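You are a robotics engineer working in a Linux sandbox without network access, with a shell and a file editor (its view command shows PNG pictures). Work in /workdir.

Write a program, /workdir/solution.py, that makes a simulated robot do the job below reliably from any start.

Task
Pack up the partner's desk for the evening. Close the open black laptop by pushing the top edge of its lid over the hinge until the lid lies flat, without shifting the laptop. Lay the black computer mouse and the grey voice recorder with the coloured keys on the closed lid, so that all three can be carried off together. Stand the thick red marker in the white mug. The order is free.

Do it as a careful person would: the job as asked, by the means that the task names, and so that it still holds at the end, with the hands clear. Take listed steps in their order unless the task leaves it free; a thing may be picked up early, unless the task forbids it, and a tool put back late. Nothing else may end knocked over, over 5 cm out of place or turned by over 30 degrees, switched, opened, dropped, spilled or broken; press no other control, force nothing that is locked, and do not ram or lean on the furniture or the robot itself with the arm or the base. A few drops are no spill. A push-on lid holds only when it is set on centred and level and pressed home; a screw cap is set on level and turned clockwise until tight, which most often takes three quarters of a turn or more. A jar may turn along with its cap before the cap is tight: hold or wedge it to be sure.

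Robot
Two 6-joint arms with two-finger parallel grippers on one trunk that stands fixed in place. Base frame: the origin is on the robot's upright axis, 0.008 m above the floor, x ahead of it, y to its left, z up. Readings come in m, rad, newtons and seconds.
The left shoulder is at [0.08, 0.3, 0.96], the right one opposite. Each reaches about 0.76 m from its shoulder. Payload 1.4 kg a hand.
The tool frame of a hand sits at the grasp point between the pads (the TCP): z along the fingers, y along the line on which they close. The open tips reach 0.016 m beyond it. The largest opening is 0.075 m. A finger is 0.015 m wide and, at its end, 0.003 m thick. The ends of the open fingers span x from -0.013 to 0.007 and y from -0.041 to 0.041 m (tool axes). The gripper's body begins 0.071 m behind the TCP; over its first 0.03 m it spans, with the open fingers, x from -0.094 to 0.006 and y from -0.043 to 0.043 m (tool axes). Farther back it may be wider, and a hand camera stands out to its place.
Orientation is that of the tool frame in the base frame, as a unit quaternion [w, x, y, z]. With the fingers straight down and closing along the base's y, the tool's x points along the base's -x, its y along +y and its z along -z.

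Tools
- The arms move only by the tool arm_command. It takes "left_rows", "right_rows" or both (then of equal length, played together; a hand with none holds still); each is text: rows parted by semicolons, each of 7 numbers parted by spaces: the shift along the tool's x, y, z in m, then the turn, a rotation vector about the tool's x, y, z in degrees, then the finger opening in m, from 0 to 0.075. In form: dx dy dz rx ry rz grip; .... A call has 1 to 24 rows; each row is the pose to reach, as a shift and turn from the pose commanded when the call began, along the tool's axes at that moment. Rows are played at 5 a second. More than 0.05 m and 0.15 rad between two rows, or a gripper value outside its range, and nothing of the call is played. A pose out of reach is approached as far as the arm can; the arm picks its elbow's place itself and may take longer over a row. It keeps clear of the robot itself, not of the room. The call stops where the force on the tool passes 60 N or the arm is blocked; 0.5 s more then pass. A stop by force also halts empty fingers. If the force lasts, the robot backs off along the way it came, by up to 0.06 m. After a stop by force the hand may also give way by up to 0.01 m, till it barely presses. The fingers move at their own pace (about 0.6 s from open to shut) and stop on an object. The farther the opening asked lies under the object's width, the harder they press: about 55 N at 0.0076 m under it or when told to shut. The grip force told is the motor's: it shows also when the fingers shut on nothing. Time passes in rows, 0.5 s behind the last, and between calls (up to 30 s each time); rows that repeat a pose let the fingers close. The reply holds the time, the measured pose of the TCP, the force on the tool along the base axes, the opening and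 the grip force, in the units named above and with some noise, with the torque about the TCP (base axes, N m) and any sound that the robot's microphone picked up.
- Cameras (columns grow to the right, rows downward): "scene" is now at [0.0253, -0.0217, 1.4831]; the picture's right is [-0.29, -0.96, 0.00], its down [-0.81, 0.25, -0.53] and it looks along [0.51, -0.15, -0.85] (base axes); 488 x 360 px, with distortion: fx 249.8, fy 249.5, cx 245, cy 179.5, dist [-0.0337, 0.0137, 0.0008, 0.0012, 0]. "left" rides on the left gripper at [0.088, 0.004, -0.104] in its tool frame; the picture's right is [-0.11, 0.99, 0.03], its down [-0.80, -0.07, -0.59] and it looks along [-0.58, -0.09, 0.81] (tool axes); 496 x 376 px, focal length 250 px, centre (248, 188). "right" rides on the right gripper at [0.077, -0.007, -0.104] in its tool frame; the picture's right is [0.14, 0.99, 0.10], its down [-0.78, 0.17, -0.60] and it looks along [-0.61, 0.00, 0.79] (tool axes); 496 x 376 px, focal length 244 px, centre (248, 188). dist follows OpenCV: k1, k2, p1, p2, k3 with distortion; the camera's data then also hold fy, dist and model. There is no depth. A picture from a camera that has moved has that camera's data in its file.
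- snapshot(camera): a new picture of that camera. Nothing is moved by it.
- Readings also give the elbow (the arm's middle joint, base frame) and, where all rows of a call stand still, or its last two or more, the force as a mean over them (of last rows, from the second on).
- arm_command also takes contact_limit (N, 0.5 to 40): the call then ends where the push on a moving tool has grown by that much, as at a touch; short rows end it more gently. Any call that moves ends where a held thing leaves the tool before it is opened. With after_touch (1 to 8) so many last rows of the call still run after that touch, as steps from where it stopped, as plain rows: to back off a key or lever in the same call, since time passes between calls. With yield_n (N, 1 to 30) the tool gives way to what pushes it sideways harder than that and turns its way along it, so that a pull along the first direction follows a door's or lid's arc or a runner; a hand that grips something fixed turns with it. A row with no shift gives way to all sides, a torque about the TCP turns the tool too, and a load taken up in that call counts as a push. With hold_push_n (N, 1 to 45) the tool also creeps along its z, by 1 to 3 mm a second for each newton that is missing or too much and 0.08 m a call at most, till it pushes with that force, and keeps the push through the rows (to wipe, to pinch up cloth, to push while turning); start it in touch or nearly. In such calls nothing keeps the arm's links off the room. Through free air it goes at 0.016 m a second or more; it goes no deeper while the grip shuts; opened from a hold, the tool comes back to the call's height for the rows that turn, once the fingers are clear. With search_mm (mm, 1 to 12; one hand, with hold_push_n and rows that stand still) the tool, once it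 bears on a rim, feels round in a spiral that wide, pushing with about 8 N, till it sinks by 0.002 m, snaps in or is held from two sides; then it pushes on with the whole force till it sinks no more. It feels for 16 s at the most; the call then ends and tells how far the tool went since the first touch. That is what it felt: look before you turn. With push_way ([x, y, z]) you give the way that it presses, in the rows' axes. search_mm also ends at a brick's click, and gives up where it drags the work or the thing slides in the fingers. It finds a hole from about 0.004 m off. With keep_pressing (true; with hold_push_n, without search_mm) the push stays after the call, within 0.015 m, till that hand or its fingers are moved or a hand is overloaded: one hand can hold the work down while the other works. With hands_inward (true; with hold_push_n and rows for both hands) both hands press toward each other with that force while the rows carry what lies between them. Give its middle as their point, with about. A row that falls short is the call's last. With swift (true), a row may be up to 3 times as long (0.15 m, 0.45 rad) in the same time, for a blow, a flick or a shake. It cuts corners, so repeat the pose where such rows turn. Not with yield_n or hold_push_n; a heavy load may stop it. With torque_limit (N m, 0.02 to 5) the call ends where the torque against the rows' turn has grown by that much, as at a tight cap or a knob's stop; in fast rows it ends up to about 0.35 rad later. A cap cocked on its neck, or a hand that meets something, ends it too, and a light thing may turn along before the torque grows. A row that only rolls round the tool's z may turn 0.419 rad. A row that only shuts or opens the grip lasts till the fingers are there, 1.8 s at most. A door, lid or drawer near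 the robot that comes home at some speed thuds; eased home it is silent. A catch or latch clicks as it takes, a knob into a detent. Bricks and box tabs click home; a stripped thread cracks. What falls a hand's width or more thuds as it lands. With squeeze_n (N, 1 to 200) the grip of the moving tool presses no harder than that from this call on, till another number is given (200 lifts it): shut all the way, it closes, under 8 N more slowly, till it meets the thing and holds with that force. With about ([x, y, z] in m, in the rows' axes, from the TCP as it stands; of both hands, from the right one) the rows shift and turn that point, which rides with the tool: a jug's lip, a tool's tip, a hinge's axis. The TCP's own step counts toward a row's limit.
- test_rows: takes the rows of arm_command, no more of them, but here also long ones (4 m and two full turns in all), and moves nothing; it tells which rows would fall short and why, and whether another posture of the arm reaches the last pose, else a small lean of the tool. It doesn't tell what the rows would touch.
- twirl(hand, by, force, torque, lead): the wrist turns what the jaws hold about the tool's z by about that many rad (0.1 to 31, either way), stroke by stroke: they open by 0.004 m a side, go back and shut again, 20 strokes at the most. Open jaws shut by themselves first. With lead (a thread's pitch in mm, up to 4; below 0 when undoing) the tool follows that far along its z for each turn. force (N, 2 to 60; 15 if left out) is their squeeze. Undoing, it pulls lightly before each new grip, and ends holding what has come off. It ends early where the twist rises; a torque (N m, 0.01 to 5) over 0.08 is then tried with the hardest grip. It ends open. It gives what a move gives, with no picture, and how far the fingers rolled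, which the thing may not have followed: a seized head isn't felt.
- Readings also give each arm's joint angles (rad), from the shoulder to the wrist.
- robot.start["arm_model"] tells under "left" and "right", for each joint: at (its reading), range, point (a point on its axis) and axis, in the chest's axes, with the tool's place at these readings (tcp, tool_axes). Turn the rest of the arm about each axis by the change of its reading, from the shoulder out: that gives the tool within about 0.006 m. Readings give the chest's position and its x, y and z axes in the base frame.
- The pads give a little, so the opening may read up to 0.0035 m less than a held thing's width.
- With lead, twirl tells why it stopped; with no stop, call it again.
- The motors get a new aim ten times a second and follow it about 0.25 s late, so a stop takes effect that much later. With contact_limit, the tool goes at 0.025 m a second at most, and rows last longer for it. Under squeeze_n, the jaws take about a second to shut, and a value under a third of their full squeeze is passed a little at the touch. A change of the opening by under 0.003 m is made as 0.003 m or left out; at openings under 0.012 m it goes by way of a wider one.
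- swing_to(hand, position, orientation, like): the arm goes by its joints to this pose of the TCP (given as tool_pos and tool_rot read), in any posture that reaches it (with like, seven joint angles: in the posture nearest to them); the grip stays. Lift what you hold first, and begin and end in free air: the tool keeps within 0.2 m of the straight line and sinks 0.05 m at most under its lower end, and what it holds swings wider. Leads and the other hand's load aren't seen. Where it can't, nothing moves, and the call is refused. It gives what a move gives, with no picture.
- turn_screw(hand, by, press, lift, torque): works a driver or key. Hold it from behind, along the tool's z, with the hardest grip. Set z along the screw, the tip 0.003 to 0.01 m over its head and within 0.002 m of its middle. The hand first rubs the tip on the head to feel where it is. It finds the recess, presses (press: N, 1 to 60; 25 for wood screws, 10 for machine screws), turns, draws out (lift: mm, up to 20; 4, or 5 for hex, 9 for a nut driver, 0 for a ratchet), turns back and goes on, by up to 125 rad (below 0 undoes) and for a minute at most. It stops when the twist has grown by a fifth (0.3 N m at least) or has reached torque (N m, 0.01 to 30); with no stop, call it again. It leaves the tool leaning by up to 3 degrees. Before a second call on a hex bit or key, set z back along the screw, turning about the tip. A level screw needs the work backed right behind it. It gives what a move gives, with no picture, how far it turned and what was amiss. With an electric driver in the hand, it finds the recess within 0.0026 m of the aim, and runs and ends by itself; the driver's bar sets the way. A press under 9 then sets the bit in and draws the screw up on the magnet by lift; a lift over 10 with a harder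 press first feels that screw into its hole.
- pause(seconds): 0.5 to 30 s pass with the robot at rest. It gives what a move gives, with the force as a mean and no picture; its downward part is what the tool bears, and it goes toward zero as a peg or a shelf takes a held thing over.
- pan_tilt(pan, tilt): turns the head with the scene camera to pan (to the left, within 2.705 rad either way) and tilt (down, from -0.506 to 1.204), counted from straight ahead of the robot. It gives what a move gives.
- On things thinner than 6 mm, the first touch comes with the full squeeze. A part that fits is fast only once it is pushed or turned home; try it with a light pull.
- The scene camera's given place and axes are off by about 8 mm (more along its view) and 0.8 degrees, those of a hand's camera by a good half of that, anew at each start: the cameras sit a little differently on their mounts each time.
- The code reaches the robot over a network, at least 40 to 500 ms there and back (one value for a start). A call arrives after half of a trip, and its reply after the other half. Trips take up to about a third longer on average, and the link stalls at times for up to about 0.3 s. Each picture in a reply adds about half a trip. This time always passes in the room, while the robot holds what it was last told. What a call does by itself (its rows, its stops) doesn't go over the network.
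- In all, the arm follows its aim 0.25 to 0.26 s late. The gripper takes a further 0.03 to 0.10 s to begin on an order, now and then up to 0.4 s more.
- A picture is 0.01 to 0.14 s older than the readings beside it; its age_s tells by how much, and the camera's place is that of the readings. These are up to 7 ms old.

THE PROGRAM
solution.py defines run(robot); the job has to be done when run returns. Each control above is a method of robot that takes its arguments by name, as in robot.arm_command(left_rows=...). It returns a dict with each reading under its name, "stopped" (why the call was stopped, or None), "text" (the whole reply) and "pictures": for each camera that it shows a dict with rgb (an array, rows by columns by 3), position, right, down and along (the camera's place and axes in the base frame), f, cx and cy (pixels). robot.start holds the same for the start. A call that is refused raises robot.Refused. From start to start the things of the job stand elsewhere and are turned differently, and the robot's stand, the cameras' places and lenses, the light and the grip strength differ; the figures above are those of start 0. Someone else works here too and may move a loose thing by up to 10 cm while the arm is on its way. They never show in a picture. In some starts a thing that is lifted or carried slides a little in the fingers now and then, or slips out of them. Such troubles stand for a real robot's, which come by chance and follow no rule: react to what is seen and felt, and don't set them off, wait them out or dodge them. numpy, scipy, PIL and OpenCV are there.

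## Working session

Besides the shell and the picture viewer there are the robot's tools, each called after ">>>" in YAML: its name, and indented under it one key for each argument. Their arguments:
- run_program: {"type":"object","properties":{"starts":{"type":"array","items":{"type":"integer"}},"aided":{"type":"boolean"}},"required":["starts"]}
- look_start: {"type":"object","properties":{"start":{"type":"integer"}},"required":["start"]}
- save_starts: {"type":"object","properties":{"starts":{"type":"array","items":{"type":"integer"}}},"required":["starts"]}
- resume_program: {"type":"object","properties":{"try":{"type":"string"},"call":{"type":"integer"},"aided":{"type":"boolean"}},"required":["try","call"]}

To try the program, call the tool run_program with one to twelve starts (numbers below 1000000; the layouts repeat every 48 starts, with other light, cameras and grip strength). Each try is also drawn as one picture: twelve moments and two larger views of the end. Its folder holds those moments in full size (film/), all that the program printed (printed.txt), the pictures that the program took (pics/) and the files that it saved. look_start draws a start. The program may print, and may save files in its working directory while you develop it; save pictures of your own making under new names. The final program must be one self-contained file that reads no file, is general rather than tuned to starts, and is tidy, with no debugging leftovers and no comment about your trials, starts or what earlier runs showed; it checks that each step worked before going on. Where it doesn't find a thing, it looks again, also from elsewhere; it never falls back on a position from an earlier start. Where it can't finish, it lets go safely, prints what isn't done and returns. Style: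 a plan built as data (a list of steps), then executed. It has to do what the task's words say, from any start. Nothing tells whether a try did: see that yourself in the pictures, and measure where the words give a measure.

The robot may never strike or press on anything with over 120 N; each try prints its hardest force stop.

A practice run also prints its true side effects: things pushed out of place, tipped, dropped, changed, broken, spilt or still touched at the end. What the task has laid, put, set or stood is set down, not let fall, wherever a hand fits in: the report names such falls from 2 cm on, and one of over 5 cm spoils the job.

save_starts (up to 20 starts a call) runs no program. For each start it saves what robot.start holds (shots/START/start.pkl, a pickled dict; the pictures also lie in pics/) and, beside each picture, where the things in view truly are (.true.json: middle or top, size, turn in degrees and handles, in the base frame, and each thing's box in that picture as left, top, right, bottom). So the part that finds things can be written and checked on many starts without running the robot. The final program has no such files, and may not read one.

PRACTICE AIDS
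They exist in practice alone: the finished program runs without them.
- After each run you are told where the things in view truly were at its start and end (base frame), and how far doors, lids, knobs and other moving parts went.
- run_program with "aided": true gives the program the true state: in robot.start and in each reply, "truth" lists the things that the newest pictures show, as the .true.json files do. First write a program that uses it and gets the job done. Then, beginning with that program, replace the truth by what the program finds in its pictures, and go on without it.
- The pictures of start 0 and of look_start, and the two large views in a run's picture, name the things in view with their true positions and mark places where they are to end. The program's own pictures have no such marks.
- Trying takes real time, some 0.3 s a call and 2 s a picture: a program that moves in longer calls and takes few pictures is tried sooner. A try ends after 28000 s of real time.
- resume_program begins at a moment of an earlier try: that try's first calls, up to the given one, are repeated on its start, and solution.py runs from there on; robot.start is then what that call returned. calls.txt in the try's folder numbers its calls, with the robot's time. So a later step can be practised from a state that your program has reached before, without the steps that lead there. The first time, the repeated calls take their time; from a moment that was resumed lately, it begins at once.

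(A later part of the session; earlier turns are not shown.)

```bash
cd /workdir/dev && ls -la . parts && wc -l parts/*.py && cat parts/10_geometry.py parts/20_arm.py
```

```text
.:
total 132
drwxr-xr-x 3 agent agent  4096 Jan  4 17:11 .
drwxr-xr-x 7 agent agent  4096 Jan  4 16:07 ..
-rw-r--r-- 1 agent agent  1191 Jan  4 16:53 blocked.py
-rw-r--r-- 1 agent agent   502 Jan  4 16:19 build.py
-rw-r--r-- 1 agent agent  2333 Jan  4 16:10 common.py
-rwxr-xr-x 1 agent agent   125 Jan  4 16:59 dbg.sh
-rw-r--r-- 1 agent agent  2704 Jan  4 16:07 exp1.py
-rw-r--r-- 1 agent agent   971 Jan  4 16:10 exp2.py
-rw-r--r-- 1 agent agent  1010 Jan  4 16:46 eyes_truth.py
-rw-r--r-- 1 agent agent  1336 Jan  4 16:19 feas.py
-rw-r--r-- 1 agent agent   663 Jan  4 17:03 feas_lid.py
-rw-r--r-- 1 agent agent   663 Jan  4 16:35 force.py
-rw-r--r-- 1 agent agent  4252 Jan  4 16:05 kin.py
-rw-r--r-- 1 agent agent   598 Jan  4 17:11 lidlog.py
-rw-r--r-- 1 agent agent    17 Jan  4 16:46 only_lid.py
drwxr-xr-x 2 agent agent  4096 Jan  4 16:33 parts
-rw-r--r-- 1 agent agent   886 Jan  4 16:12 shape.py
-rw-r--r-- 1 agent agent 48586 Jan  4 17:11 sol.py
-rw-r--r-- 1 agent agent  1404 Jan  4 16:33 stiff.py
-rw-r--r-- 1 agent agent  1204 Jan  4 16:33 tail.py
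-rw-r--r-- 1 agent agent   767 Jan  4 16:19 truth.py

parts:
total 64
drwxr-xr-x 2 agent agent  4096 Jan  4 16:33 .
drwxr-xr-x 3 agent agent  4096 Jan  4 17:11 ..
-rw-r--r-- 1 agent agent  5885 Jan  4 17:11 10_geometry.py
-rw-r--r-- 1 agent agent  8674 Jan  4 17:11 20_arm.py
-rw-r--r-- 1 agent agent  3453 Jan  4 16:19 30_world.py
-rw-r--r-- 1 agent agent 20384 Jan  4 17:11 50_planning.py
-rw-r--r-- 1 agent agent  8986 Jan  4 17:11 60_steps.py
  147 parts/10_geometry.py
  171 parts/20_arm.py
   96 parts/30_world.py
  379 parts/50_planning.py
  204 parts/60_steps.py
  997 total
"""Packs up the desk: shuts the laptop, lays the mouse and the recorder on it, stands the marker in the mug."""

import itertools
from dataclasses import dataclass, field, replace

import cv2
import numpy as np
from scipy import ndimage
from scipy.interpolate import interp1d
from scipy.spatial.transform import Rotation

UP = np.array([0.0, 0.0, 1.0])
DEG = np.pi / 180


class Setback(Exception):
    """A step did not go as meant; it may be tried again after a new look."""


# ---------------------------------------------------------------- geometry


def unit(v):
    v = np.asarray(v, float)
    return v / np.maximum(np.linalg.norm(v, axis=-1, keepdims=True), 1e-12)


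def dot(a, b):
    return np.sum(a * b, axis=-1)


def wrap(angle, period=2 * np.pi):
    return (angle + period / 2) % period - period / 2


def heading(angle):
    angle = np.asarray(angle, float)
    return np.stack([np.cos(angle), np.sin(angle), np.zeros_like(angle)], axis=-1)


def turn(vector):
    return Rotation.from_rotvec(vector).as_matrix()


def turn_vector(matrix):
    return Rotation.from_matrix(matrix).as_rotvec()


def frame(yaw):
    """Upright axes whose x points along the heading."""
    x = heading(yaw)
    return np.stack([x, np.cross(UP, x), np.broadcast_to(UP, x.shape)], axis=-1)


def carry(points, pos, rot):
    """Points given in the frames (pos, rot), in the base frame."""
    return points @ np.swapaxes(rot, -1, -2) + pos[..., None, :]


def grid(*axes):
    return np.array(list(itertools.product(*axes)), float)


def shortfall(value, least, ample):
    """A cost: nothing above ample, rising to one at least, and prohibitive below that."""
    return np.where(value < least, np.inf, np.clip((ample - value) / (ample - least), 0, 1) ** 2)


class Kinematics:
    """Closed-form model of one arm: a yaw joint, three pitch joints, a sideways joint and a roll."""

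    MOVING = [0, 1, 3, 4, 5, 6]

    def __init__(self, model, chest):
        point = np.array(model["point"])[self.MOVING] + chest
        axis = np.array(model["axis"])[self.MOVING]
        tcp, rot = np.array(model["tcp"]) + chest, np.array(model["tool_axes"]).T
        wrist = point[5] + axis[5] * dot(point[4] - point[5], axis[5])
        self.base = np.array([point[0, 0], point[0, 1], point[1, 2]])
        self.offset = np.linalg.norm(point[1] - self.base)
        self.links = [np.linalg.norm(b - a) for a, b in zip(point[1:4], [point[2], point[3], wrist])]
        self.wrist_in_tool = rot.T @ (wrist - tcp)
        angles = self.solve(tcp, rot)[0]
        across = heading(angles[0] + np.pi / 2)
        own_axes = [UP, across, across, across, unit(np.cross(across, rot[:, 2])), rot[:, 2]]
        self.sign = np.sign(dot(axis, np.array(own_axes)))
        self.zero = np.array(model["at"])[self.MOVING] - self.sign * angles
        ends = (np.array(model["range"])[self.MOVING] - self.zero[:, None]) * self.sign[:, None]
        self.low, self.high = ends.min(axis=1), ends.max(axis=1)

    def solve(self, pos, rot):
        """Angles for tool poses, and the length that the arm has to spare."""
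        upper, fore, neck = self.links
        wrist = pos + rot @ self.wrist_in_tool - self.base
        yaw = np.arctan2(wrist[..., 1], wrist[..., 0])
        out, across = heading(yaw), heading(yaw + np.pi / 2)
        z = rot[..., 2]
        side = -np.arcsin(np.clip(dot(z, across), -1, 1))
        pitch = np.arctan2(-z[..., 2], dot(z, out))
        side_axis = unit(np.cross(across, z))
        roll = np.arctan2(-dot(side_axis, rot[..., 1]), dot(side_axis, rot[..., 0]))
        r = np.hypot(wrist[..., 0], wrist[..., 1]) - self.offset - neck * np.cos(pitch)
        h = wrist[..., 2] + neck * np.sin(pitch)
        span = np.hypot(r, h)
        elbow = np.arccos(np.clip((span ** 2 - upper ** 2 - fore ** 2) / (2 * upper * fore), -1, 1))
        shoulder = -np.arctan2(h, r) - np.arctan2(fore * np.sin(elbow), upper + fore * np.cos(elbow))
        angles = np.stack([yaw, shoulder, elbow, wrap(pitch - shoulder - elbow), side, roll], axis=-1)
        return angles, upper + fore - span

    def chain(self, angles):
        """Shoulder, elbow, last pitch joint and wrist point."""
        out = heading(angles[..., 0])
        points = [self.base + self.offset * out]
        pitches = np.cumsum(angles[..., 1:4], axis=-1)
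        for k, length in enumerate(self.links):
            pitch = pitches[..., k, None]
            points.append(points[-1] + length * (np.cos(pitch) * out - np.sin(pitch) * UP))
        return np.stack(points, axis=-2)

    def pose(self, angles):
        chain = self.chain(angles)
        neck = unit(chain[..., 3, :] - chain[..., 2, :])
        across = heading(angles[..., 0] + np.pi / 2)
        side, roll = angles[..., 4, None], angles[..., 5, None]
        z = np.cos(side) * neck - np.sin(side) * across
        side_axis = np.cross(across, neck)
        x = np.cos(roll) * side_axis + np.sin(roll) * np.cross(z, side_axis)
        rot = np.stack([x, np.cross(z, x), z], axis=-1)
        return chain[..., 3, :] - rot @ self.wrist_in_tool, rot

    def levers(self, angles):
        """How the tool moves with each joint (m per rad)."""
        chain, (pos, rot) = self.chain(angles), self.pose(angles)
        across = heading(angles[..., 0] + np.pi / 2)
        side_axis = np.cross(across, unit(chain[..., 3, :] - chain[..., 2, :]))
        axes = np.stack([UP + 0 * across, across, across, across, side_axis, rot[..., 2]], axis=-2)
        points = chain[..., [0, 0, 1, 2, 3, 3], :]
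        points[..., 0, :] = self.base
        return np.cross(axes, pos[..., None, :] - points)

    def from_readings(self, readings):
        return (np.array(readings)[self.MOVING] - self.zero) * self.sign

    def to_readings(self, angles):
        readings = np.zeros(7)
        readings[self.MOVING] = self.zero + self.sign * angles
        return readings


# ---------------------------------------------------------------- the arms

OPEN = 0.075
TIP = np.array([0.0, 0.0, 0.016])
FINGERS_DOWN = np.diag([-1.0, 1.0, -1.0])
FINGER_FRONT = 0.006
# Sections of a finger from its tip to its root: z, the x of its back, its thickness.
FINGER = np.array([[0.016, -0.006, 0.003], [0.0, -0.015, 0.007], [-0.02, -0.032, 0.012],
                   [-0.038, -0.058, 0.02], [-0.052, -0.094, 0.024], [-0.071, -0.094, 0.024]])
# The part of each joint's friction that is taken up in advance when the joint reverses (rad).
SLACK = np.array([0.003, 0.008, 0.008, 0.004, 0.004, 0.004])
# The torque with which each joint pulls toward its aim (N m per rad).
STIFFNESS = np.array([80.0, 80.0, 80.0, 10.0, 10.0, 10.0])
# How far each joint may lag behind its aim before the arm counts as blocked (rad).
MOST_LAG = np.array([0.165, 0.165, 0.165, 0.48, 0.48, 0.48])


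def finger_points(opening, sections=FINGER):
    return np.vstack([grid(np.linspace(back, FINGER_FRONT, 2 + int(-back / 0.035)),
                           [-opening / 2 - thickness, opening / 2 + thickness], [z])
                      for z, back, thickness in sections])


class Arm:
    """One arm: its readings, the pose it was last told to take, its shape and its moves."""

    def __init__(self, robot, side):
        self.robot, self.side, self.reply = robot, side, robot.start
        self.kin = Kinematics(robot.start["arm_model"][side], np.array(robot.start["chest position"]))
        self.aim = self.angles
        self.way = np.zeros(6)
        self.grip = OPEN
        self.lens = self.rot.T @ (robot.start["pictures"][side]["position"] - self.pos)
        self.rest = np.array([0.7 * np.sign(self.kin.base[1]), -1.9, 1.85, 1.35, 0.0, 0.0])

    @property
    def pos(self):
        return np.array(self.reply[self.side + "_tool_pos"])

    @property
    def rot(self):
        return Rotation.from_quat(np.roll(self.reply[self.side + "_tool_rot"], -1)).as_matrix()

    @property
    def width(self):
        return self.reply[self.side + "_width"]

    @property
    def angles(self):
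        return self.kin.solve(self.pos, self.rot)[0]

    @property
    def push(self):
        """The force with which the tool pushes, told by how far the joints lag behind their aim."""
        levers = self.kin.levers(self.angles) / (STIFFNESS * SLACK)[:, None]
        return np.linalg.lstsq(levers, (self.aim - self.angles) / SLACK, rcond=None)[0]

    def spheres(self, angles, opening):
        """Middles and radii of spheres that cover the fingers, hand, camera, wrist and forearm."""
        pos, rot = self.kin.pose(angles)
        _, elbow, knuckle, wrist = np.moveaxis(self.kin.chain(angles), -2, 0)
        motor = np.array([self.kin.wrist_in_tool[0], 0.0, -0.12])
        camera = self.lens + [0.005, 0.0, -0.008]
        crest = wrist - 0.04 * np.cross(heading(angles[..., 0] + np.pi / 2), unit(wrist - knuckle))
        forearm = [elbow + share * (knuckle - elbow) for share in (0.25, 0.5, 0.75, 1.0)]
        parts = [(carry(finger_points(opening), pos, rot), 0.0),
                 (carry(grid([-0.09, -0.044, 0.002], [-0.04, 0.0, 0.04], [-0.075, -0.1]), pos, rot), 0.004),
                 (carry(np.linspace(motor, camera, 6)[2:5], pos, rot), 0.005),
                 (carry(camera[None], pos, rot), 0.016),
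                 (carry(motor[None], pos, rot), 0.032),
                 (np.stack([wrist, crest] + forearm, axis=-2), 0.04)]
        return (np.concatenate([points for points, _ in parts], axis=-2),
                np.concatenate([np.full(points.shape[-2], radius) for points, radius in parts]))

    def most_force(self, angles, ways):
        """The greatest force that the joints can give along each way (last but one axis)."""
        return 1 / np.abs(ways @ np.swapaxes(self.kin.levers(angles), -1, -2) / STIFFNESS / MOST_LAG).max(axis=-1)

    def strain(self, pos, rot):
        """Angles for tool poses, and a cost that grows toward the ends of the reach and of the joints."""
        angles, spare = self.kin.solve(pos, rot)
        room = np.minimum(angles - self.kin.low, self.kin.high - angles)
        room[..., 4] -= 0.2
        return angles, 2 * shortfall(spare, 0.002, 0.025) + 2 * shortfall(room.min(axis=-1), 0.05, 0.25)

    def within_reach(self, pos, rot):
        """Angles for tool poses, each drawn in toward the shoulder as far as it needs."""
        for _ in range(3):
            angles, spare = self.kin.solve(pos, rot)
            pos = pos - heading(angles[..., 0]) * np.maximum(0.001 - spare, 0)[..., None]
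        return np.clip(self.kin.solve(pos, rot)[0], self.kin.low + 0.02, self.kin.high - 0.02)

    def rows(self, postures):
        start, axes = self.kin.pose(self.aim)
        pos, rot = self.kin.pose(postures)
        table = np.column_stack([(pos - start) @ axes, turn_vector(axes.T @ rot) / DEG, np.full(len(pos), self.grip)])
        return "; ".join(" ".join(f"{value:.5f}" for value in row) for row in table)

    def follow(self, postures, pace=0.04, **options):
        """Moves through the postures, by at most pace metres a row."""
        path = [self.aim]
        for posture in postures:
            (pos, next_pos), (rot, next_rot) = self.kin.pose(np.array([path[-1], posture]))
            swing = max(np.linalg.norm(turn_vector(rot.T @ next_rot)), 0.6 * np.abs(posture - path[-1]).max())
            count = 1 + int(max(np.linalg.norm(next_pos - pos) / pace, swing / 0.11))
            path.extend(np.linspace(path[-1], posture, count + 1)[1:])
        for step in np.diff(path, axis=0):
            self.way = np.clip(self.way + step / SLACK, -1, 1)
        for part in np.array_split(path[1:], 1 + (len(path) - 2) // 24):
            self.reply = self.robot.arm_command(**{self.side + "_rows": self.rows(part)}, **options)
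            self.aim = part[-1]
            if self.reply["stopped"]:
                self.aim = self.angles
                raise Setback(f"the {self.side} arm was stopped: {self.reply['stopped']}")

    def glide(self, shift, pace=0.02):
        """Moves in a straight line."""
        pos, rot = self.kin.pose(self.aim)
        shares = np.linspace(0, 1, 2 + int(np.linalg.norm(shift) / pace))[1:]
        self.follow([self.within_reach(pos + share * shift, rot) for share in shares])

    def settle(self, pos, rot, tolerance=0.002, rounds=4):
        """Brings the measured pose to a pose nearby, against sag and friction."""
        goal = self.within_reach(pos, rot)
        pos, rot = self.kin.pose(goal)
        for _ in range(rounds):
            if np.linalg.norm(pos - self.pos) < tolerance and np.linalg.norm(turn_vector(rot.T @ self.rot)) < 0.02:
                return
            miss = goal - self.angles
            step = np.where(np.abs(miss) > 0.0015, miss + SLACK * (np.sign(miss) - self.way), 0.0)
            self.follow([self.within_reach(*self.kin.pose(self.aim + step))], pace=0.015)

    def bear(self, posture, force, extra=0 * UP, pace=0.02):
        """Aims so that the tool pushes at the posture; what the joints cannot give is taken off the extra first."""
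        forces = np.vstack([np.linspace(force + extra, force, 20), np.linspace(force, 0 * UP, 50)])
        aims = posture + forces @ self.kin.levers(posture).T / STIFFNESS
        aim = aims[np.abs((aims - self.angles) / MOST_LAG).max(axis=1, initial=1.0).argmin()]
        self.follow([self.within_reach(*self.kin.pose(aim))], pace)

    def relax(self):
        self.follow([self.within_reach(self.pos, self.rot)])

    def set_grip(self, opening, **options):
        self.grip = opening
        self.follow([self.aim] * 3, **options)

    def anchor(self):
        """Gives the robot a known aim again, from which later rows count."""
        angles = self.within_reach(self.pos, self.rot)
        pos, rot = self.kin.pose(angles)
        try:
            self.reply = self.robot.swing_to(hand=self.side, position=pos.tolist(),
                                             orientation=np.roll(Rotation.from_matrix(rot).as_quat(), 1).tolist(),
                                             like=self.kin.to_readings(angles).tolist())
        except self.robot.Refused:
            return
        self.aim = angles

    def sink(self, depth):
        """Goes down step by step until the tool stops following; tells whether it did."""
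        step, stalled = 0.005, 0
        self.glide(-2 * step * UP)
        for _ in range(int(depth / step) + 2):
            height = self.pos[2]
            self.glide(-step * UP)
            stalled = stalled + 1 if height - self.pos[2] < 0.3 * step else 0
            if stalled == 2:
                return True
        return False
```

```bash
cd /workdir/dev && cat parts/30_world.py parts/50_planning.py
```

```text
# ---------------------------------------------------------------- the things

# Length, width and height of each kind of thing.
SIZES = {"mouse": (0.112, 0.063, 0.038), "recorder": (0.14, 0.056, 0.022),
         "marker": (0.138, 0.016, 0.016), "mug": (0.078, 0.078, 0.095)}


@dataclass
class Solid:
    """A box, widened sideways by a radius."""

    middle: np.ndarray
    rot: np.ndarray
    half: np.ndarray
    radius: float = 0.0

    def distance(self, points):
        x, y, z = np.moveaxis(np.abs((points - self.middle) @ self.rot) - self.half, -1, 0)
        side = np.hypot(np.maximum(x, 0), np.maximum(y, 0)) + np.minimum(np.maximum(x, y), 0) - self.radius
        return np.hypot(np.maximum(side, 0), np.maximum(z, 0)) + np.minimum(np.maximum(side, z), 0)


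def clearance(points, radii, solids):
    least = np.ones(points.shape[:-2])
    for solid in solids:
        least = np.minimum(least, (solid.distance(points) - radii).min(axis=-1))
    return least


@dataclass
class Thing:
    """A loose thing: the middle of its underside and the heading of its length (of a mug, its handle)."""

    name: str
    foot: np.ndarray
    yaw: float
    size: np.ndarray

    def solids(self):
        middle, rot = self.foot + UP * self.size[2] / 2, frame(self.yaw)
        if self.name == "mug":
            return [Solid(middle, rot, self.size * UP / 2, self.size[0] / 2),
                    Solid(middle + rot @ [0.055, 0.0, 0.005], rot, np.array([0.015, 0.0, 0.035]), 0.008)]
        radius = self.size[1] * (0.4 if self.name == "mouse" else 0.1)
        return [Solid(middle, rot, self.size / 2 - [radius, radius, 0.0], radius)]

    def underside(self):
        """Points round the underside, in the thing's own axes."""
        return grid(np.linspace(-0.5, 0.5, 5), [-0.5, 0.5], [0.0]) * self.size


@dataclass
class Laptop:
    """The middle of the laptop's underside, the heading from its hinge to its front, and its lid's angle."""

    foot: np.ndarray
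    yaw: float
    angle: float

    DEPTH, WIDTH, BASE, LID, HINGE = 0.245, 0.36, 0.015, 0.008, (-0.12, 0.0, 0.02)
    LENGTH = DEPTH / 2 - HINGE[0]
    SHUT_HEIGHT = HINGE[2] + LID / 2

    @property
    def hinge(self):
        return self.foot + frame(self.yaw) @ self.HINGE

    def lid_axes(self, angle):
        """Columns: from the hinge to the top edge, along the hinge, and out of the lid's back."""
        return frame(self.yaw) @ turn([0.0, -angle, 0.0])

    def solids(self):
        axes = self.lid_axes(self.angle)
        base, lid = np.array([[self.DEPTH, self.WIDTH, self.BASE], [self.LENGTH, self.WIDTH, self.LID]]) / 2
        return [Solid(self.foot + base * UP, frame(self.yaw), base), Solid(self.hinge + lid[0] * axes[:, 0], axes, lid)]

    def margin(self, points):
        """How far points lie inside the laptop's outline, seen from above."""
        local = np.abs((points - self.foot) @ frame(self.yaw))
        return np.minimum(self.DEPTH / 2 - local[..., 0], self.WIDTH / 2 - local[..., 1])


@dataclass
class World:
    """What is known of the desk: its height, the things on it and the middles of its bare patches."""

    desk: float
    laptop: Laptop = None
    things: dict = field(default_factory=dict)
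    bare: np.ndarray = None

    def solids(self, *without):
        known = {"laptop": self.laptop, **self.things}
        return [solid for name, thing in known.items() if thing and name not in without for solid in thing.solids()]


# ---------------------------------------------------------------- planning

OPENINGS = {"mouse": OPEN, "recorder": OPEN, "marker": 0.05}
TIP_GAP = 0.003
RELAY_COST = 2.5


@dataclass
class Grasp:
    """The tool's pose in the axes of a thing, which is counted as heading along yaw."""

    arm: Arm
    yaw: float
    pos: np.ndarray
    rot: np.ndarray

    def tool(self, foot, axes):
        return foot + axes @ self.pos, axes @ self.rot

    def load(self, thing):
        """Points of the held thing in the tool's axes."""
        return (thing.underside() - self.pos) @ self.rot


def hover_height(thing):
    return thing.size[2] + 0.02


def holds(thing, tilts, leans, shifts):
    """Ways to take a thing across its width: tool positions and axes in the thing's frame, and their costs."""
    tilt, lean, shift = grid(np.radians(tilts), np.radians(leans), shifts).T
    rot = Rotation.from_euler("YX", np.column_stack([-tilt, lean])).as_matrix() @ FINGERS_DOWN
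    tips = carry(finger_points(thing.size[1], FINGER[:2]), np.zeros((len(rot), 3)), rot)
    pos = rot[..., 2] * (TIP_GAP - tips[..., 2].min(axis=1) - thing.size[2] / 2)[:, None] / rot[:, 2:, 2]
    pos += np.outer(shift, [1.0, 0.0, 0.0]) + thing.size * UP / 2
    return pos, rot, (tilt / 0.9) ** 2 + (lean / 0.14) ** 2


def pose_cost(arm, pos, rot, opening, solids, floor, lift):
    """The cost of tool poses that are come down to from lift above; infinite where that cannot be done."""
    angles, cost = arm.strain(pos, rot)
    cost = np.maximum(cost, arm.strain(pos + lift * UP, rot)[1])
    able = np.isfinite(cost)
    points, radii = arm.spheres(angles[able], opening)
    above = (points[..., 2] - radii)[:, len(finger_points(opening, FINGER[:2])):].min(axis=1) - floor
    cost[able] += 4 * shortfall(clearance(points, radii, solids), 0.002, 0.025) + 2 * shortfall(above, 0.006, 0.02)
    return cost


def hold_costs(arm, thing, ways, feet, yaws, solids):
    """The cost of each way to hold the thing (last axis) where it lies at each of the feet and yaws."""
    pos, rot, _ = ways
    axes = frame(yaws)
    return pose_cost(arm, carry(pos, feet, axes), axes[:, None] @ rot, OPENINGS[thing.name], solids,
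                     feet[:, 2].max(initial=0.0), hover_height(thing))


def pick_costs(world, arm, thing, ways):
    """The cost of each way to take the thing where it lies, from either end."""
    yaws = thing.yaw + np.array([0.0, np.pi])
    beneath = ["laptop"] if thing.foot[2] > world.desk + 0.01 else []
    solids = world.solids(thing.name, *beneath)
    return hold_costs(arm, thing, ways, np.array([thing.foot] * 2), yaws, solids) + ways[2]


def berths(world, thing, spots, turns, on_lid):
    """Feet and yaws at which the thing would lie free, with their costs; the second half is the first, reversed."""
    index, yaws = grid(range(len(spots)), world.laptop.yaw + np.arange(turns) * np.pi / turns).T
    feet = spots[index.astype(int)]
    outline = carry(thing.underside(), feet, frame(yaws))
    solids = world.solids(thing.name, *(["laptop"] if on_lid else []))
    cost = 2 * shortfall(clearance(outline + 0.01 * UP, 0.0, solids), 0.015, 0.045)
    if on_lid:
        cost += 4 * shortfall(world.laptop.margin(outline).min(axis=1), 0.012, 0.05)
    free = np.isfinite(cost)
    return np.tile(feet[free], (2, 1)), np.concatenate([yaws[free], yaws[free] + np.pi]), np.tile(cost[free], 2)


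def lid_spots(world):
    local = grid(np.linspace(-0.075, 0.075, 7), np.linspace(-0.125, 0.125, 11), [Laptop.SHUT_HEIGHT])
    return carry(local, world.laptop.foot, frame(world.laptop.yaw))


def lid_costs(world, arms, thing, ways):
    """Berths on the lid, and the cost of laying the thing there: by arm, berth and way to hold it."""
    feet, yaws, cost = berths(world, thing, lid_spots(world), 12, True)
    solids = world.solids(thing.name, "laptop")
    return feet, yaws, np.array([hold_costs(arm, thing, ways, feet, yaws, solids) + cost[:, None] for arm in arms])


def crowding(world, arms, thing, feet, yaws, follower):
    """For each berth of the thing, the cost of the best berth that it leaves to the thing that follows."""
    ways = holds(follower, [0, 20, 40], [0], [0.0])
    other_feet, other_yaws, costs = lid_costs(world, arms, follower, ways)
    costs = (costs + ways[2]).min(axis=(0, 2)).reshape(2, -1).min(axis=0)
    span = replace(follower, size=follower.size + [0.0, 0.02, 0.0]).underside()
    outlines = carry(span, other_feet, frame(other_yaws))[:len(costs)] + 0.01 * UP
    gaps = [clearance(outlines, 0.0, replace(thing, foot=foot, yaw=yaw).solids()) for foot, yaw in zip(feet, yaws)]
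    return np.minimum((costs + 2 * shortfall(np.array(gaps), 0.02, 0.045)).min(axis=1), 10.0)


def plan_transfer(world, arms, thing, follower):
    """The next move of a thing toward the lid: a grasp and the foot and yaw to lay it at, or None.

    Where no single grasp serves at both ends, the thing is first laid down on a bare patch of the desk.
    """
    ways = holds(thing, np.arange(-30, 50, 7.5), [-12, -6, 0, 6, 12], [0.0])
    picks = np.array([pick_costs(world, arm, thing, ways) for arm in arms])
    useful = picks.min(axis=(0, 1)) < picks.min() + 2 * RELAY_COST
    if not useful.any():
        return None
    ways, picks = tuple(part[useful] for part in ways), picks[..., useful]
    feet, yaws, costs = lid_costs(world, arms, thing, ways)
    if follower and len(feet):
        costs += crowding(world, arms, thing, feet, yaws, follower)[:, None]
    if (costs + picks.min(axis=1)[:, None]).min(initial=np.inf) > picks.min() + RELAY_COST:
        later = holds(thing, [0, 20, 40], [0], [0.0])
        lid_feet, lid_yaws, ends = lid_costs(world, arms, thing, later)
        if follower and len(lid_feet):
            ends += crowding(world, arms, thing, lid_feet, lid_yaws, follower)[:, None]
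        ends = ends.min(axis=1, initial=np.inf) + later[2]
        stops, stop_yaws, stop_cost = berths(world, thing, world.bare, 6, False)
        solids = world.solids(thing.name)
        onward = np.array([hold_costs(arm, thing, later, stops, stop_yaws, solids) for arm in arms]) + ends[:, None]
        stop_cost += np.tile(onward.min(axis=(0, 2)).reshape(2, -1).min(axis=0), 2)
        stop_cost += RELAY_COST + np.linalg.norm(stops - thing.foot, axis=1)
        best = np.argsort(stop_cost)[:200]
        stops, stop_yaws, stop_cost = stops[best], stop_yaws[best], stop_cost[best]
        relays = np.array([hold_costs(arm, thing, ways, stops, stop_yaws, solids) for arm in arms])
        feet, yaws = np.concatenate([feet, stops]), np.concatenate([yaws, stop_yaws])
        costs = np.concatenate([costs, relays + stop_cost[:, None]], axis=1)
    costs = costs + picks.min(axis=1)[:, None]
    if not np.isfinite(costs).any():
        return None
    hand, berth, way = np.unravel_index(costs.argmin(), costs.shape)
    end = picks[hand, :, way].argmin()
    DEBUG('transfer cost', costs.min(), 'pick', picks[hand, end, way], 'best pick', picks.min())
    return Grasp(arms[hand], thing.yaw + end * np.pi, ways[0][way], ways[1][way]), feet[berth], yaws[berth]


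def standing_poses(mug, marker):
    """Frames of a marker that stands in the mug with its front end up, and their costs."""
    yaw, lean = grid(np.radians(np.arange(0, 360, 10)), np.radians([0, 8, 16])).T
    axes = frame(yaw) @ Rotation.from_euler("Y", lean[:, None] - np.pi / 2).as_matrix()
    middle = mug.foot + UP * (0.008 + 0.045 * np.cos(lean))[:, None] + axes[..., 0] * (marker.size[0] / 2 - 0.045)
    return middle - axes[..., 2] * marker.size[2] / 2, axes, ((lean - 0.14) / 0.25) ** 2


def standing_costs(world, arm, marker, pos, rot):
    """The cost of each standing pose (first axis) with each way to hold the marker."""
    feet, axes, cost = standing_poses(world.things["mug"], marker)
    return cost[:, None] + pose_cost(arm, carry(pos, feet, axes), axes[:, None] @ rot, 0.035,
                                     world.solids("marker"), world.desk, world.things["mug"].size[2] + 0.02)


def plan_marker_grasp(world, arms, marker):
    """A grasp near one end of the lying marker with which it can then be stood in the mug, or None."""
    pos, rot, cost = holds(marker, np.arange(-30, 50, 7.5), [-12, -6, 0, 6, 12], [-0.042, 0.042])
    ends = frame(np.pi * (pos[:, 0] < 0))
    ways = (ends @ pos[..., None])[..., 0], ends @ rot, cost
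    picks = np.array([pick_costs(world, arm, marker, ways) for arm in arms])
    costs = picks + np.array([standing_costs(world, arm, marker, *ways[:2]).min(axis=0) for arm in arms])[:, None]
    if not np.isfinite(costs).any():
        return None
    hand, end, way = np.unravel_index(costs.argmin(), costs.shape)
    DEBUG('marker cost', costs.min(), 'pick', picks[hand, end, way])
    return Grasp(arms[hand], marker.yaw + end * np.pi, ways[0][way], ways[1][way])


def route(world, arm, goal, load=None, ignore=()):
    """Postures that take the hand, with the points of its load, to the goal as low as the things allow."""
    solids = world.solids(*ignore)
    (start, end), (start_rot, end_rot) = arm.kin.pose(np.array([arm.aim, goal]))
    best, best_excess = None, -0.02
    for rise in (0.0, 0.015, 0.03, 0.05, 0.08, 0.11, 0.15, 0.19, 0.24, 0.3, 0.36):
        level = min(start[2], end[2]) + rise
        up, down = (arm.within_reach(np.linspace(pos, pos + UP * max(level - pos[2], 0), 2 + int(max(level - pos[2], 0) / 0.03)), rot)
                    for pos, rot in ((start, start_rot), (end, end_rot)))
        pos, rot = arm.kin.pose(np.linspace(up[-1], down[-1], 3 + int(np.abs(up[-1] - down[-1]).max() / 0.07)))
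        pos[:, 2] = np.linspace(pos[0, 2], pos[-1, 2], len(pos))
        path = np.vstack([up[:-1], arm.within_reach(pos, rot), down[-2::-1]])
        pos, rot = arm.kin.pose(path)
        points, radii = arm.spheres(path, arm.width)
        gap = np.minimum(clearance(points, radii, solids), (points[..., 2] - radii).min(axis=1) - world.desk)
        if load is not None:
            points = carry(load, pos, rot)
            gap = np.minimum(gap, np.minimum(clearance(points, 0.0, solids), points[..., 2].min(axis=1) - world.desk) + 0.012)
        way = np.r_[0.0, np.cumsum(np.linalg.norm(np.diff(pos, axis=0), axis=1))]
        wanted = np.minimum(0.035, np.minimum(gap[0] + 0.15 * way, gap[-1] + 0.15 * (way[-1] - way)) - 0.008)
        excess = (gap - wanted).min()
        if excess >= 0:
            return path
        if excess > best_excess + 0.002 and gap.min() >= min(0.005, gap[0], gap[-1]) - 0.002:
            best, best_excess = path, excess
    if best is None:
        raise Setback(f"no clear way for the {arm.side} arm")
    return best


def aimed(arm, target, pitch, side, roll):
    """Tool axes for the given wrist angles, with the arm turned so that the fingertips meet the target."""
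    angles = np.stack(np.broadcast_arrays(0.0, 0.0, 0.0, pitch, side, roll), axis=-1)
    rot = arm.kin.pose(angles)[1]
    offset = target - arm.kin.base
    aside = (rot @ (TIP - arm.kin.wrist_in_tool))[..., 1] / np.hypot(offset[..., 0], offset[..., 1])
    return frame(np.arctan2(offset[..., 1], offset[..., 0]) - np.arcsin(np.clip(aside, -1, 1))) @ rot


def lid_contact(laptop, angle, edge, rot):
    """Where the shut fingers bear on the lid at a point of its top edge.

    Fingers that reach over the edge bear on it with their side, the others with their tips just inside it.
    Gives the tool's position, the direction in which it comes free, and the angle between the fingers and the lid.
    """
    overlap = 0.032
    radial, along, back = laptop.lid_axes(angle).T
    edge = edge + back * laptop.LID / 2
    free = unit(np.cross(along, rot[..., 2]))
    tips = carry(finger_points(0.0, FINGER[:1]), -rot @ TIP, rot)
    flank = carry(finger_points(0.0, np.array([[TIP[2] - overlap, -0.028, 0.011]])), -rot @ TIP, rot)
    bearing = np.take_along_axis(flank, dot(flank, free[..., None, :]).argmin(axis=-1)[..., None, None], axis=-2)
    taper = dot(tips - bearing, free[..., None, :]).min(axis=-1) / overlap
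    over = dot(tips - bearing, back).min(axis=-1) > 0
    slant = over * np.maximum(np.arctan2(dot(free, radial), dot(free, back)) + taper, 0)
    bearing = bearing[..., 0, :] - along * dot(bearing, along)
    with_side = edge - bearing - 0.02 * np.sin(slant)[..., None] ** 2 * free
    with_tip = edge - overlap * radial - back * dot(tips, back).min(axis=-1)[..., None]
    return np.where(over[..., None], with_side, with_tip) - rot @ TIP, np.where(over[..., None], free, back), slant


@dataclass
class BaseHold:
    """An arm's posture with its fingertips on the palm rest, its way out, and the lid's angle at which it must leave."""

    cost: float
    arm: Arm
    posture: np.ndarray
    out: np.ndarray
    until: float
    force: float
    lever: float


@dataclass
class LidPush:
    """An arm's postures above the lid's top edge, behind it and along its arc, with the push's lean to the hinge."""

    cost: float
    arm: Arm
    above: np.ndarray
    behind: np.ndarray
    arc: np.ndarray
    path: np.ndarray
    leans: np.ndarray
    hold: BaseHold


def hinge_capacity(laptop, angle, leans, most, held=0.0, lever=0.0):
    """The stiffest hinge (N at the edge) that pushes of at most so much turn before the laptop slides or tips."""
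    weight, friction = 11.0, 0.33
    ahead, down = np.sin(angle - leans), np.cos(angle - leans)
    height, behind = laptop.HINGE[2] + laptop.LENGTH * np.sin(angle), laptop.LENGTH * (1 - np.cos(angle))
    sliding = (np.abs(ahead) - friction * down) / (friction * (weight + 2 * held))
    tipping = (ahead * height - down * behind) / (weight * 0.15 + held * lever)
    return np.maximum(np.cos(leans), 0) / (np.maximum(sliding, 0) ** 4 + np.maximum(tipping, 0) ** 4 + most ** -4.0) ** 0.25


def plan_base_hold(world, arm, place):
    """How an arm holds the laptop down between its keys and its front, leaning away from the lid; or None."""
    laptop = world.laptop
    forward, pitch, side, roll = grid([0.05, 0.07], np.radians(np.arange(15, 91, 3)), np.linspace(-0.8, 0.8, 9),
                                      np.linspace(-1.6, 1.6, 7)).T
    spots = carry(np.outer(forward, [1, 0, 0]) + [0.0, place, laptop.BASE], laptop.foot, frame(laptop.yaw))
    rot = aimed(arm, spots, pitch, side, roll)
    costs = pose_cost(arm, spots - rot @ TIP, rot, 0.0, world.solids("laptop"), world.desk + laptop.BASE, 0.03)
    costs += 0.1 * side ** 2 + 0.03 * roll ** 2 + 15 * forward + 5 * abs(place)
    spots, rot, forward, costs = (part[np.isfinite(costs)] for part in (spots, rot, forward, costs))
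    if not len(costs):
        return None
    pos = spots - rot @ TIP
    out = (pos - arm.kin.base) @ (frame(0.15 * np.sign(arm.kin.base[1])).T - np.eye(3)) + 0.04 * UP
    postures = arm.within_reach(np.array([pos, pos + out]), rot)
    force = arm.most_force(postures[0], -UP - 0.2 * heading([laptop.yaw]))[:, 0]
    points, radii = arm.spheres(postures, 0.0)
    costs += 2 * shortfall(clearance(points[1], radii, world.solids("laptop")), 0.005, 0.025) + (15 / force) ** 2
    overhead = Solid(laptop.foot + frame(laptop.yaw) @ [0.03, place, 0.35], np.eye(3), 0.15 * UP)
    costs += shortfall(clearance(points[0], radii, [overhead]), -0.05, 0.16) * 3
    until, free = np.full(len(pos), np.inf), np.ones(len(pos), bool)
    for angle in np.arange(laptop.angle, 28 * DEG, -4 * DEG):
        free &= clearance(points, radii, replace(laptop, angle=angle).solids()[1:]).min(axis=0) > 0.022
        until[free] = angle
    capacity = np.minimum(hinge_capacity(laptop, laptop.angle, 50 * DEG, 40.0, force, laptop.DEPTH / 2 - forward),
                          hinge_capacity(laptop, np.minimum(until, 2.0), 12 * DEG, 40.0))
    costs += 2 * until + 3 * (24 / (capacity + 6)) ** 3
    best = costs.argmin()
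    if np.isfinite(costs[best]):
        return BaseHold(costs[best], arm, postures[0, best], out[best], until[best], force[best],
                        laptop.DEPTH / 2 - forward[best])
    return None


def cheapest_path(states, costs):
    """Of the states at each stage, those that make the cheapest smooth path, and its cost."""
    total, trail = costs[0], []
    for before, after, cost in zip(states, states[1:], costs[1:]):
        steps = total[:, None] + 4 * ((before[:, None] - after) ** 2).sum(axis=-1)
        trail.append(steps.argmin(axis=0))
        total = steps.min(axis=0) + cost
    picks = [total.argmin()]
    for choices in trail[::-1]:
        picks.insert(0, choices[picks[0]])
    return picks, total.min() / len(costs)


def plan_lid_push(world, arm, place, hold):
    """The best way to push the lid shut at a place along its top edge, or None."""
    laptop, stages = world.laptop, []
    wrists = grid(np.radians(np.arange(99, 2, -3.0)), np.linspace(-0.8, 0.8, 9), np.linspace(-1.6, 1.6, 9))
    fingers = len(finger_points(0.0, FINGER[:4]))
    arc = np.linspace(laptop.angle, 0, 2 + int(laptop.angle / (7 * DEG)))
    for angle in arc:
        radial, along, back = laptop.lid_axes(angle).T
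        edge = laptop.hinge + laptop.LENGTH * radial + place * along
        rot = aimed(arm, edge, *wrists.T)
        pos, free, slant = lid_contact(laptop, angle, edge, rot)
        postures, cost = arm.strain(pos, rot)
        if not stages:
            cost = np.maximum(cost, arm.strain(pos + 0.035 * free, rot)[1])
        able = np.isfinite(cost)
        if not able.any():
            return None
        postures, rot, free, slant = postures[able], rot[able], free[able], slant[able]
        cost = 0.2 * cost[able] + wrists[able] ** 2 @ [0.0, 0.05, 0.02]
        points, radii = arm.spheres(postures, 0.0)
        gap = np.minimum(clearance(points, radii, world.solids("laptop")),
                         clearance(points[:, fingers:], radii[fingers:], replace(laptop, angle=angle).solids()) + 0.02)
        held = (hold.force, hold.lever) if hold and angle >= hold.until else ()
        if held:
            others, other_radii = hold.arm.spheres(hold.posture, 0.0)
            apart = np.linalg.norm(points[:, radii > 0.01, None] - others[other_radii > 0.01], axis=-1)
            gap = np.minimum(gap, apart.min(axis=(1, 2)) - 0.14)
        grip = np.where((slant > 0) & (dot(free, rot[..., 0]) < -0.8), 35, 15) * DEG
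        leans = slant[:, None] + np.outer(grip, np.linspace(-1, 1, 7))
        ways = -np.cos(leans)[..., None] * back - np.sin(leans)[..., None] * radial
        capacity = hinge_capacity(laptop, angle + (0 if held else 7 * DEG), leans, arm.most_force(postures, ways), *held)
        cost += 3 * shortfall(gap, -0.02, 0.04) + (24 / (capacity.max(axis=1) + 6)) ** 3
        leans = np.maximum(leans[np.arange(len(leans)), capacity.argmax(axis=1)], min(angle, 15 * DEG))
        best = np.argsort(cost)[:400]
        stages.append([part[best] for part in (wrists[able], cost, postures, free, leans, capacity.max(axis=1))])
    states, costs, *parts = zip(*stages)
    picks, cost = cheapest_path(states, costs)
    if not np.isfinite(cost):
        return None
    path, frees, leans, caps = (np.array([stage[pick] for stage, pick in zip(part, picks)]) for part in parts)
    pos, rot = arm.kin.pose(path[0])
    behind = pos + 0.035 * frees[0]
    top = laptop.hinge[2] + laptop.LENGTH * np.sin(laptop.angle)
    above = behind + UP * max(top + 0.04 - (behind + rot @ TIP)[2], 0.01)
    fine = np.linspace(laptop.angle, 0, 8 * len(arc))
    path, leans = (interp1d(arc, part, axis=0)(fine) for part in (path, leans))
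    push = LidPush(cost, arm, *arm.within_reach(np.array([above, behind]), rot), fine, path, leans, hold)
    push.caps = caps
    return push


def plan_shutting(world, arms):
    """The push that shuts the lid; where the other hand gets there, it holds the base in line with the push."""
    pushes = []
    for arm, other in (arms, arms[::-1]):
        for place in (-0.15, -0.08, 0.08, 0.15):
            hold = plan_base_hold(world, other, place)
            pushes.append(hold and plan_lid_push(world, arm, 0.9 * place, hold))
    pushes = list(filter(None, pushes)) or list(filter(None, (plan_lid_push(world, arm, place, None)
                                                              for arm in arms for place in (-0.1, 0.0, 0.1))))
    if not pushes:
        raise Setback("the lid's top edge is out of reach")
    return min(pushes, key=lambda push: push.cost + (0.1 * push.hold.cost if push.hold else 0.0))
```

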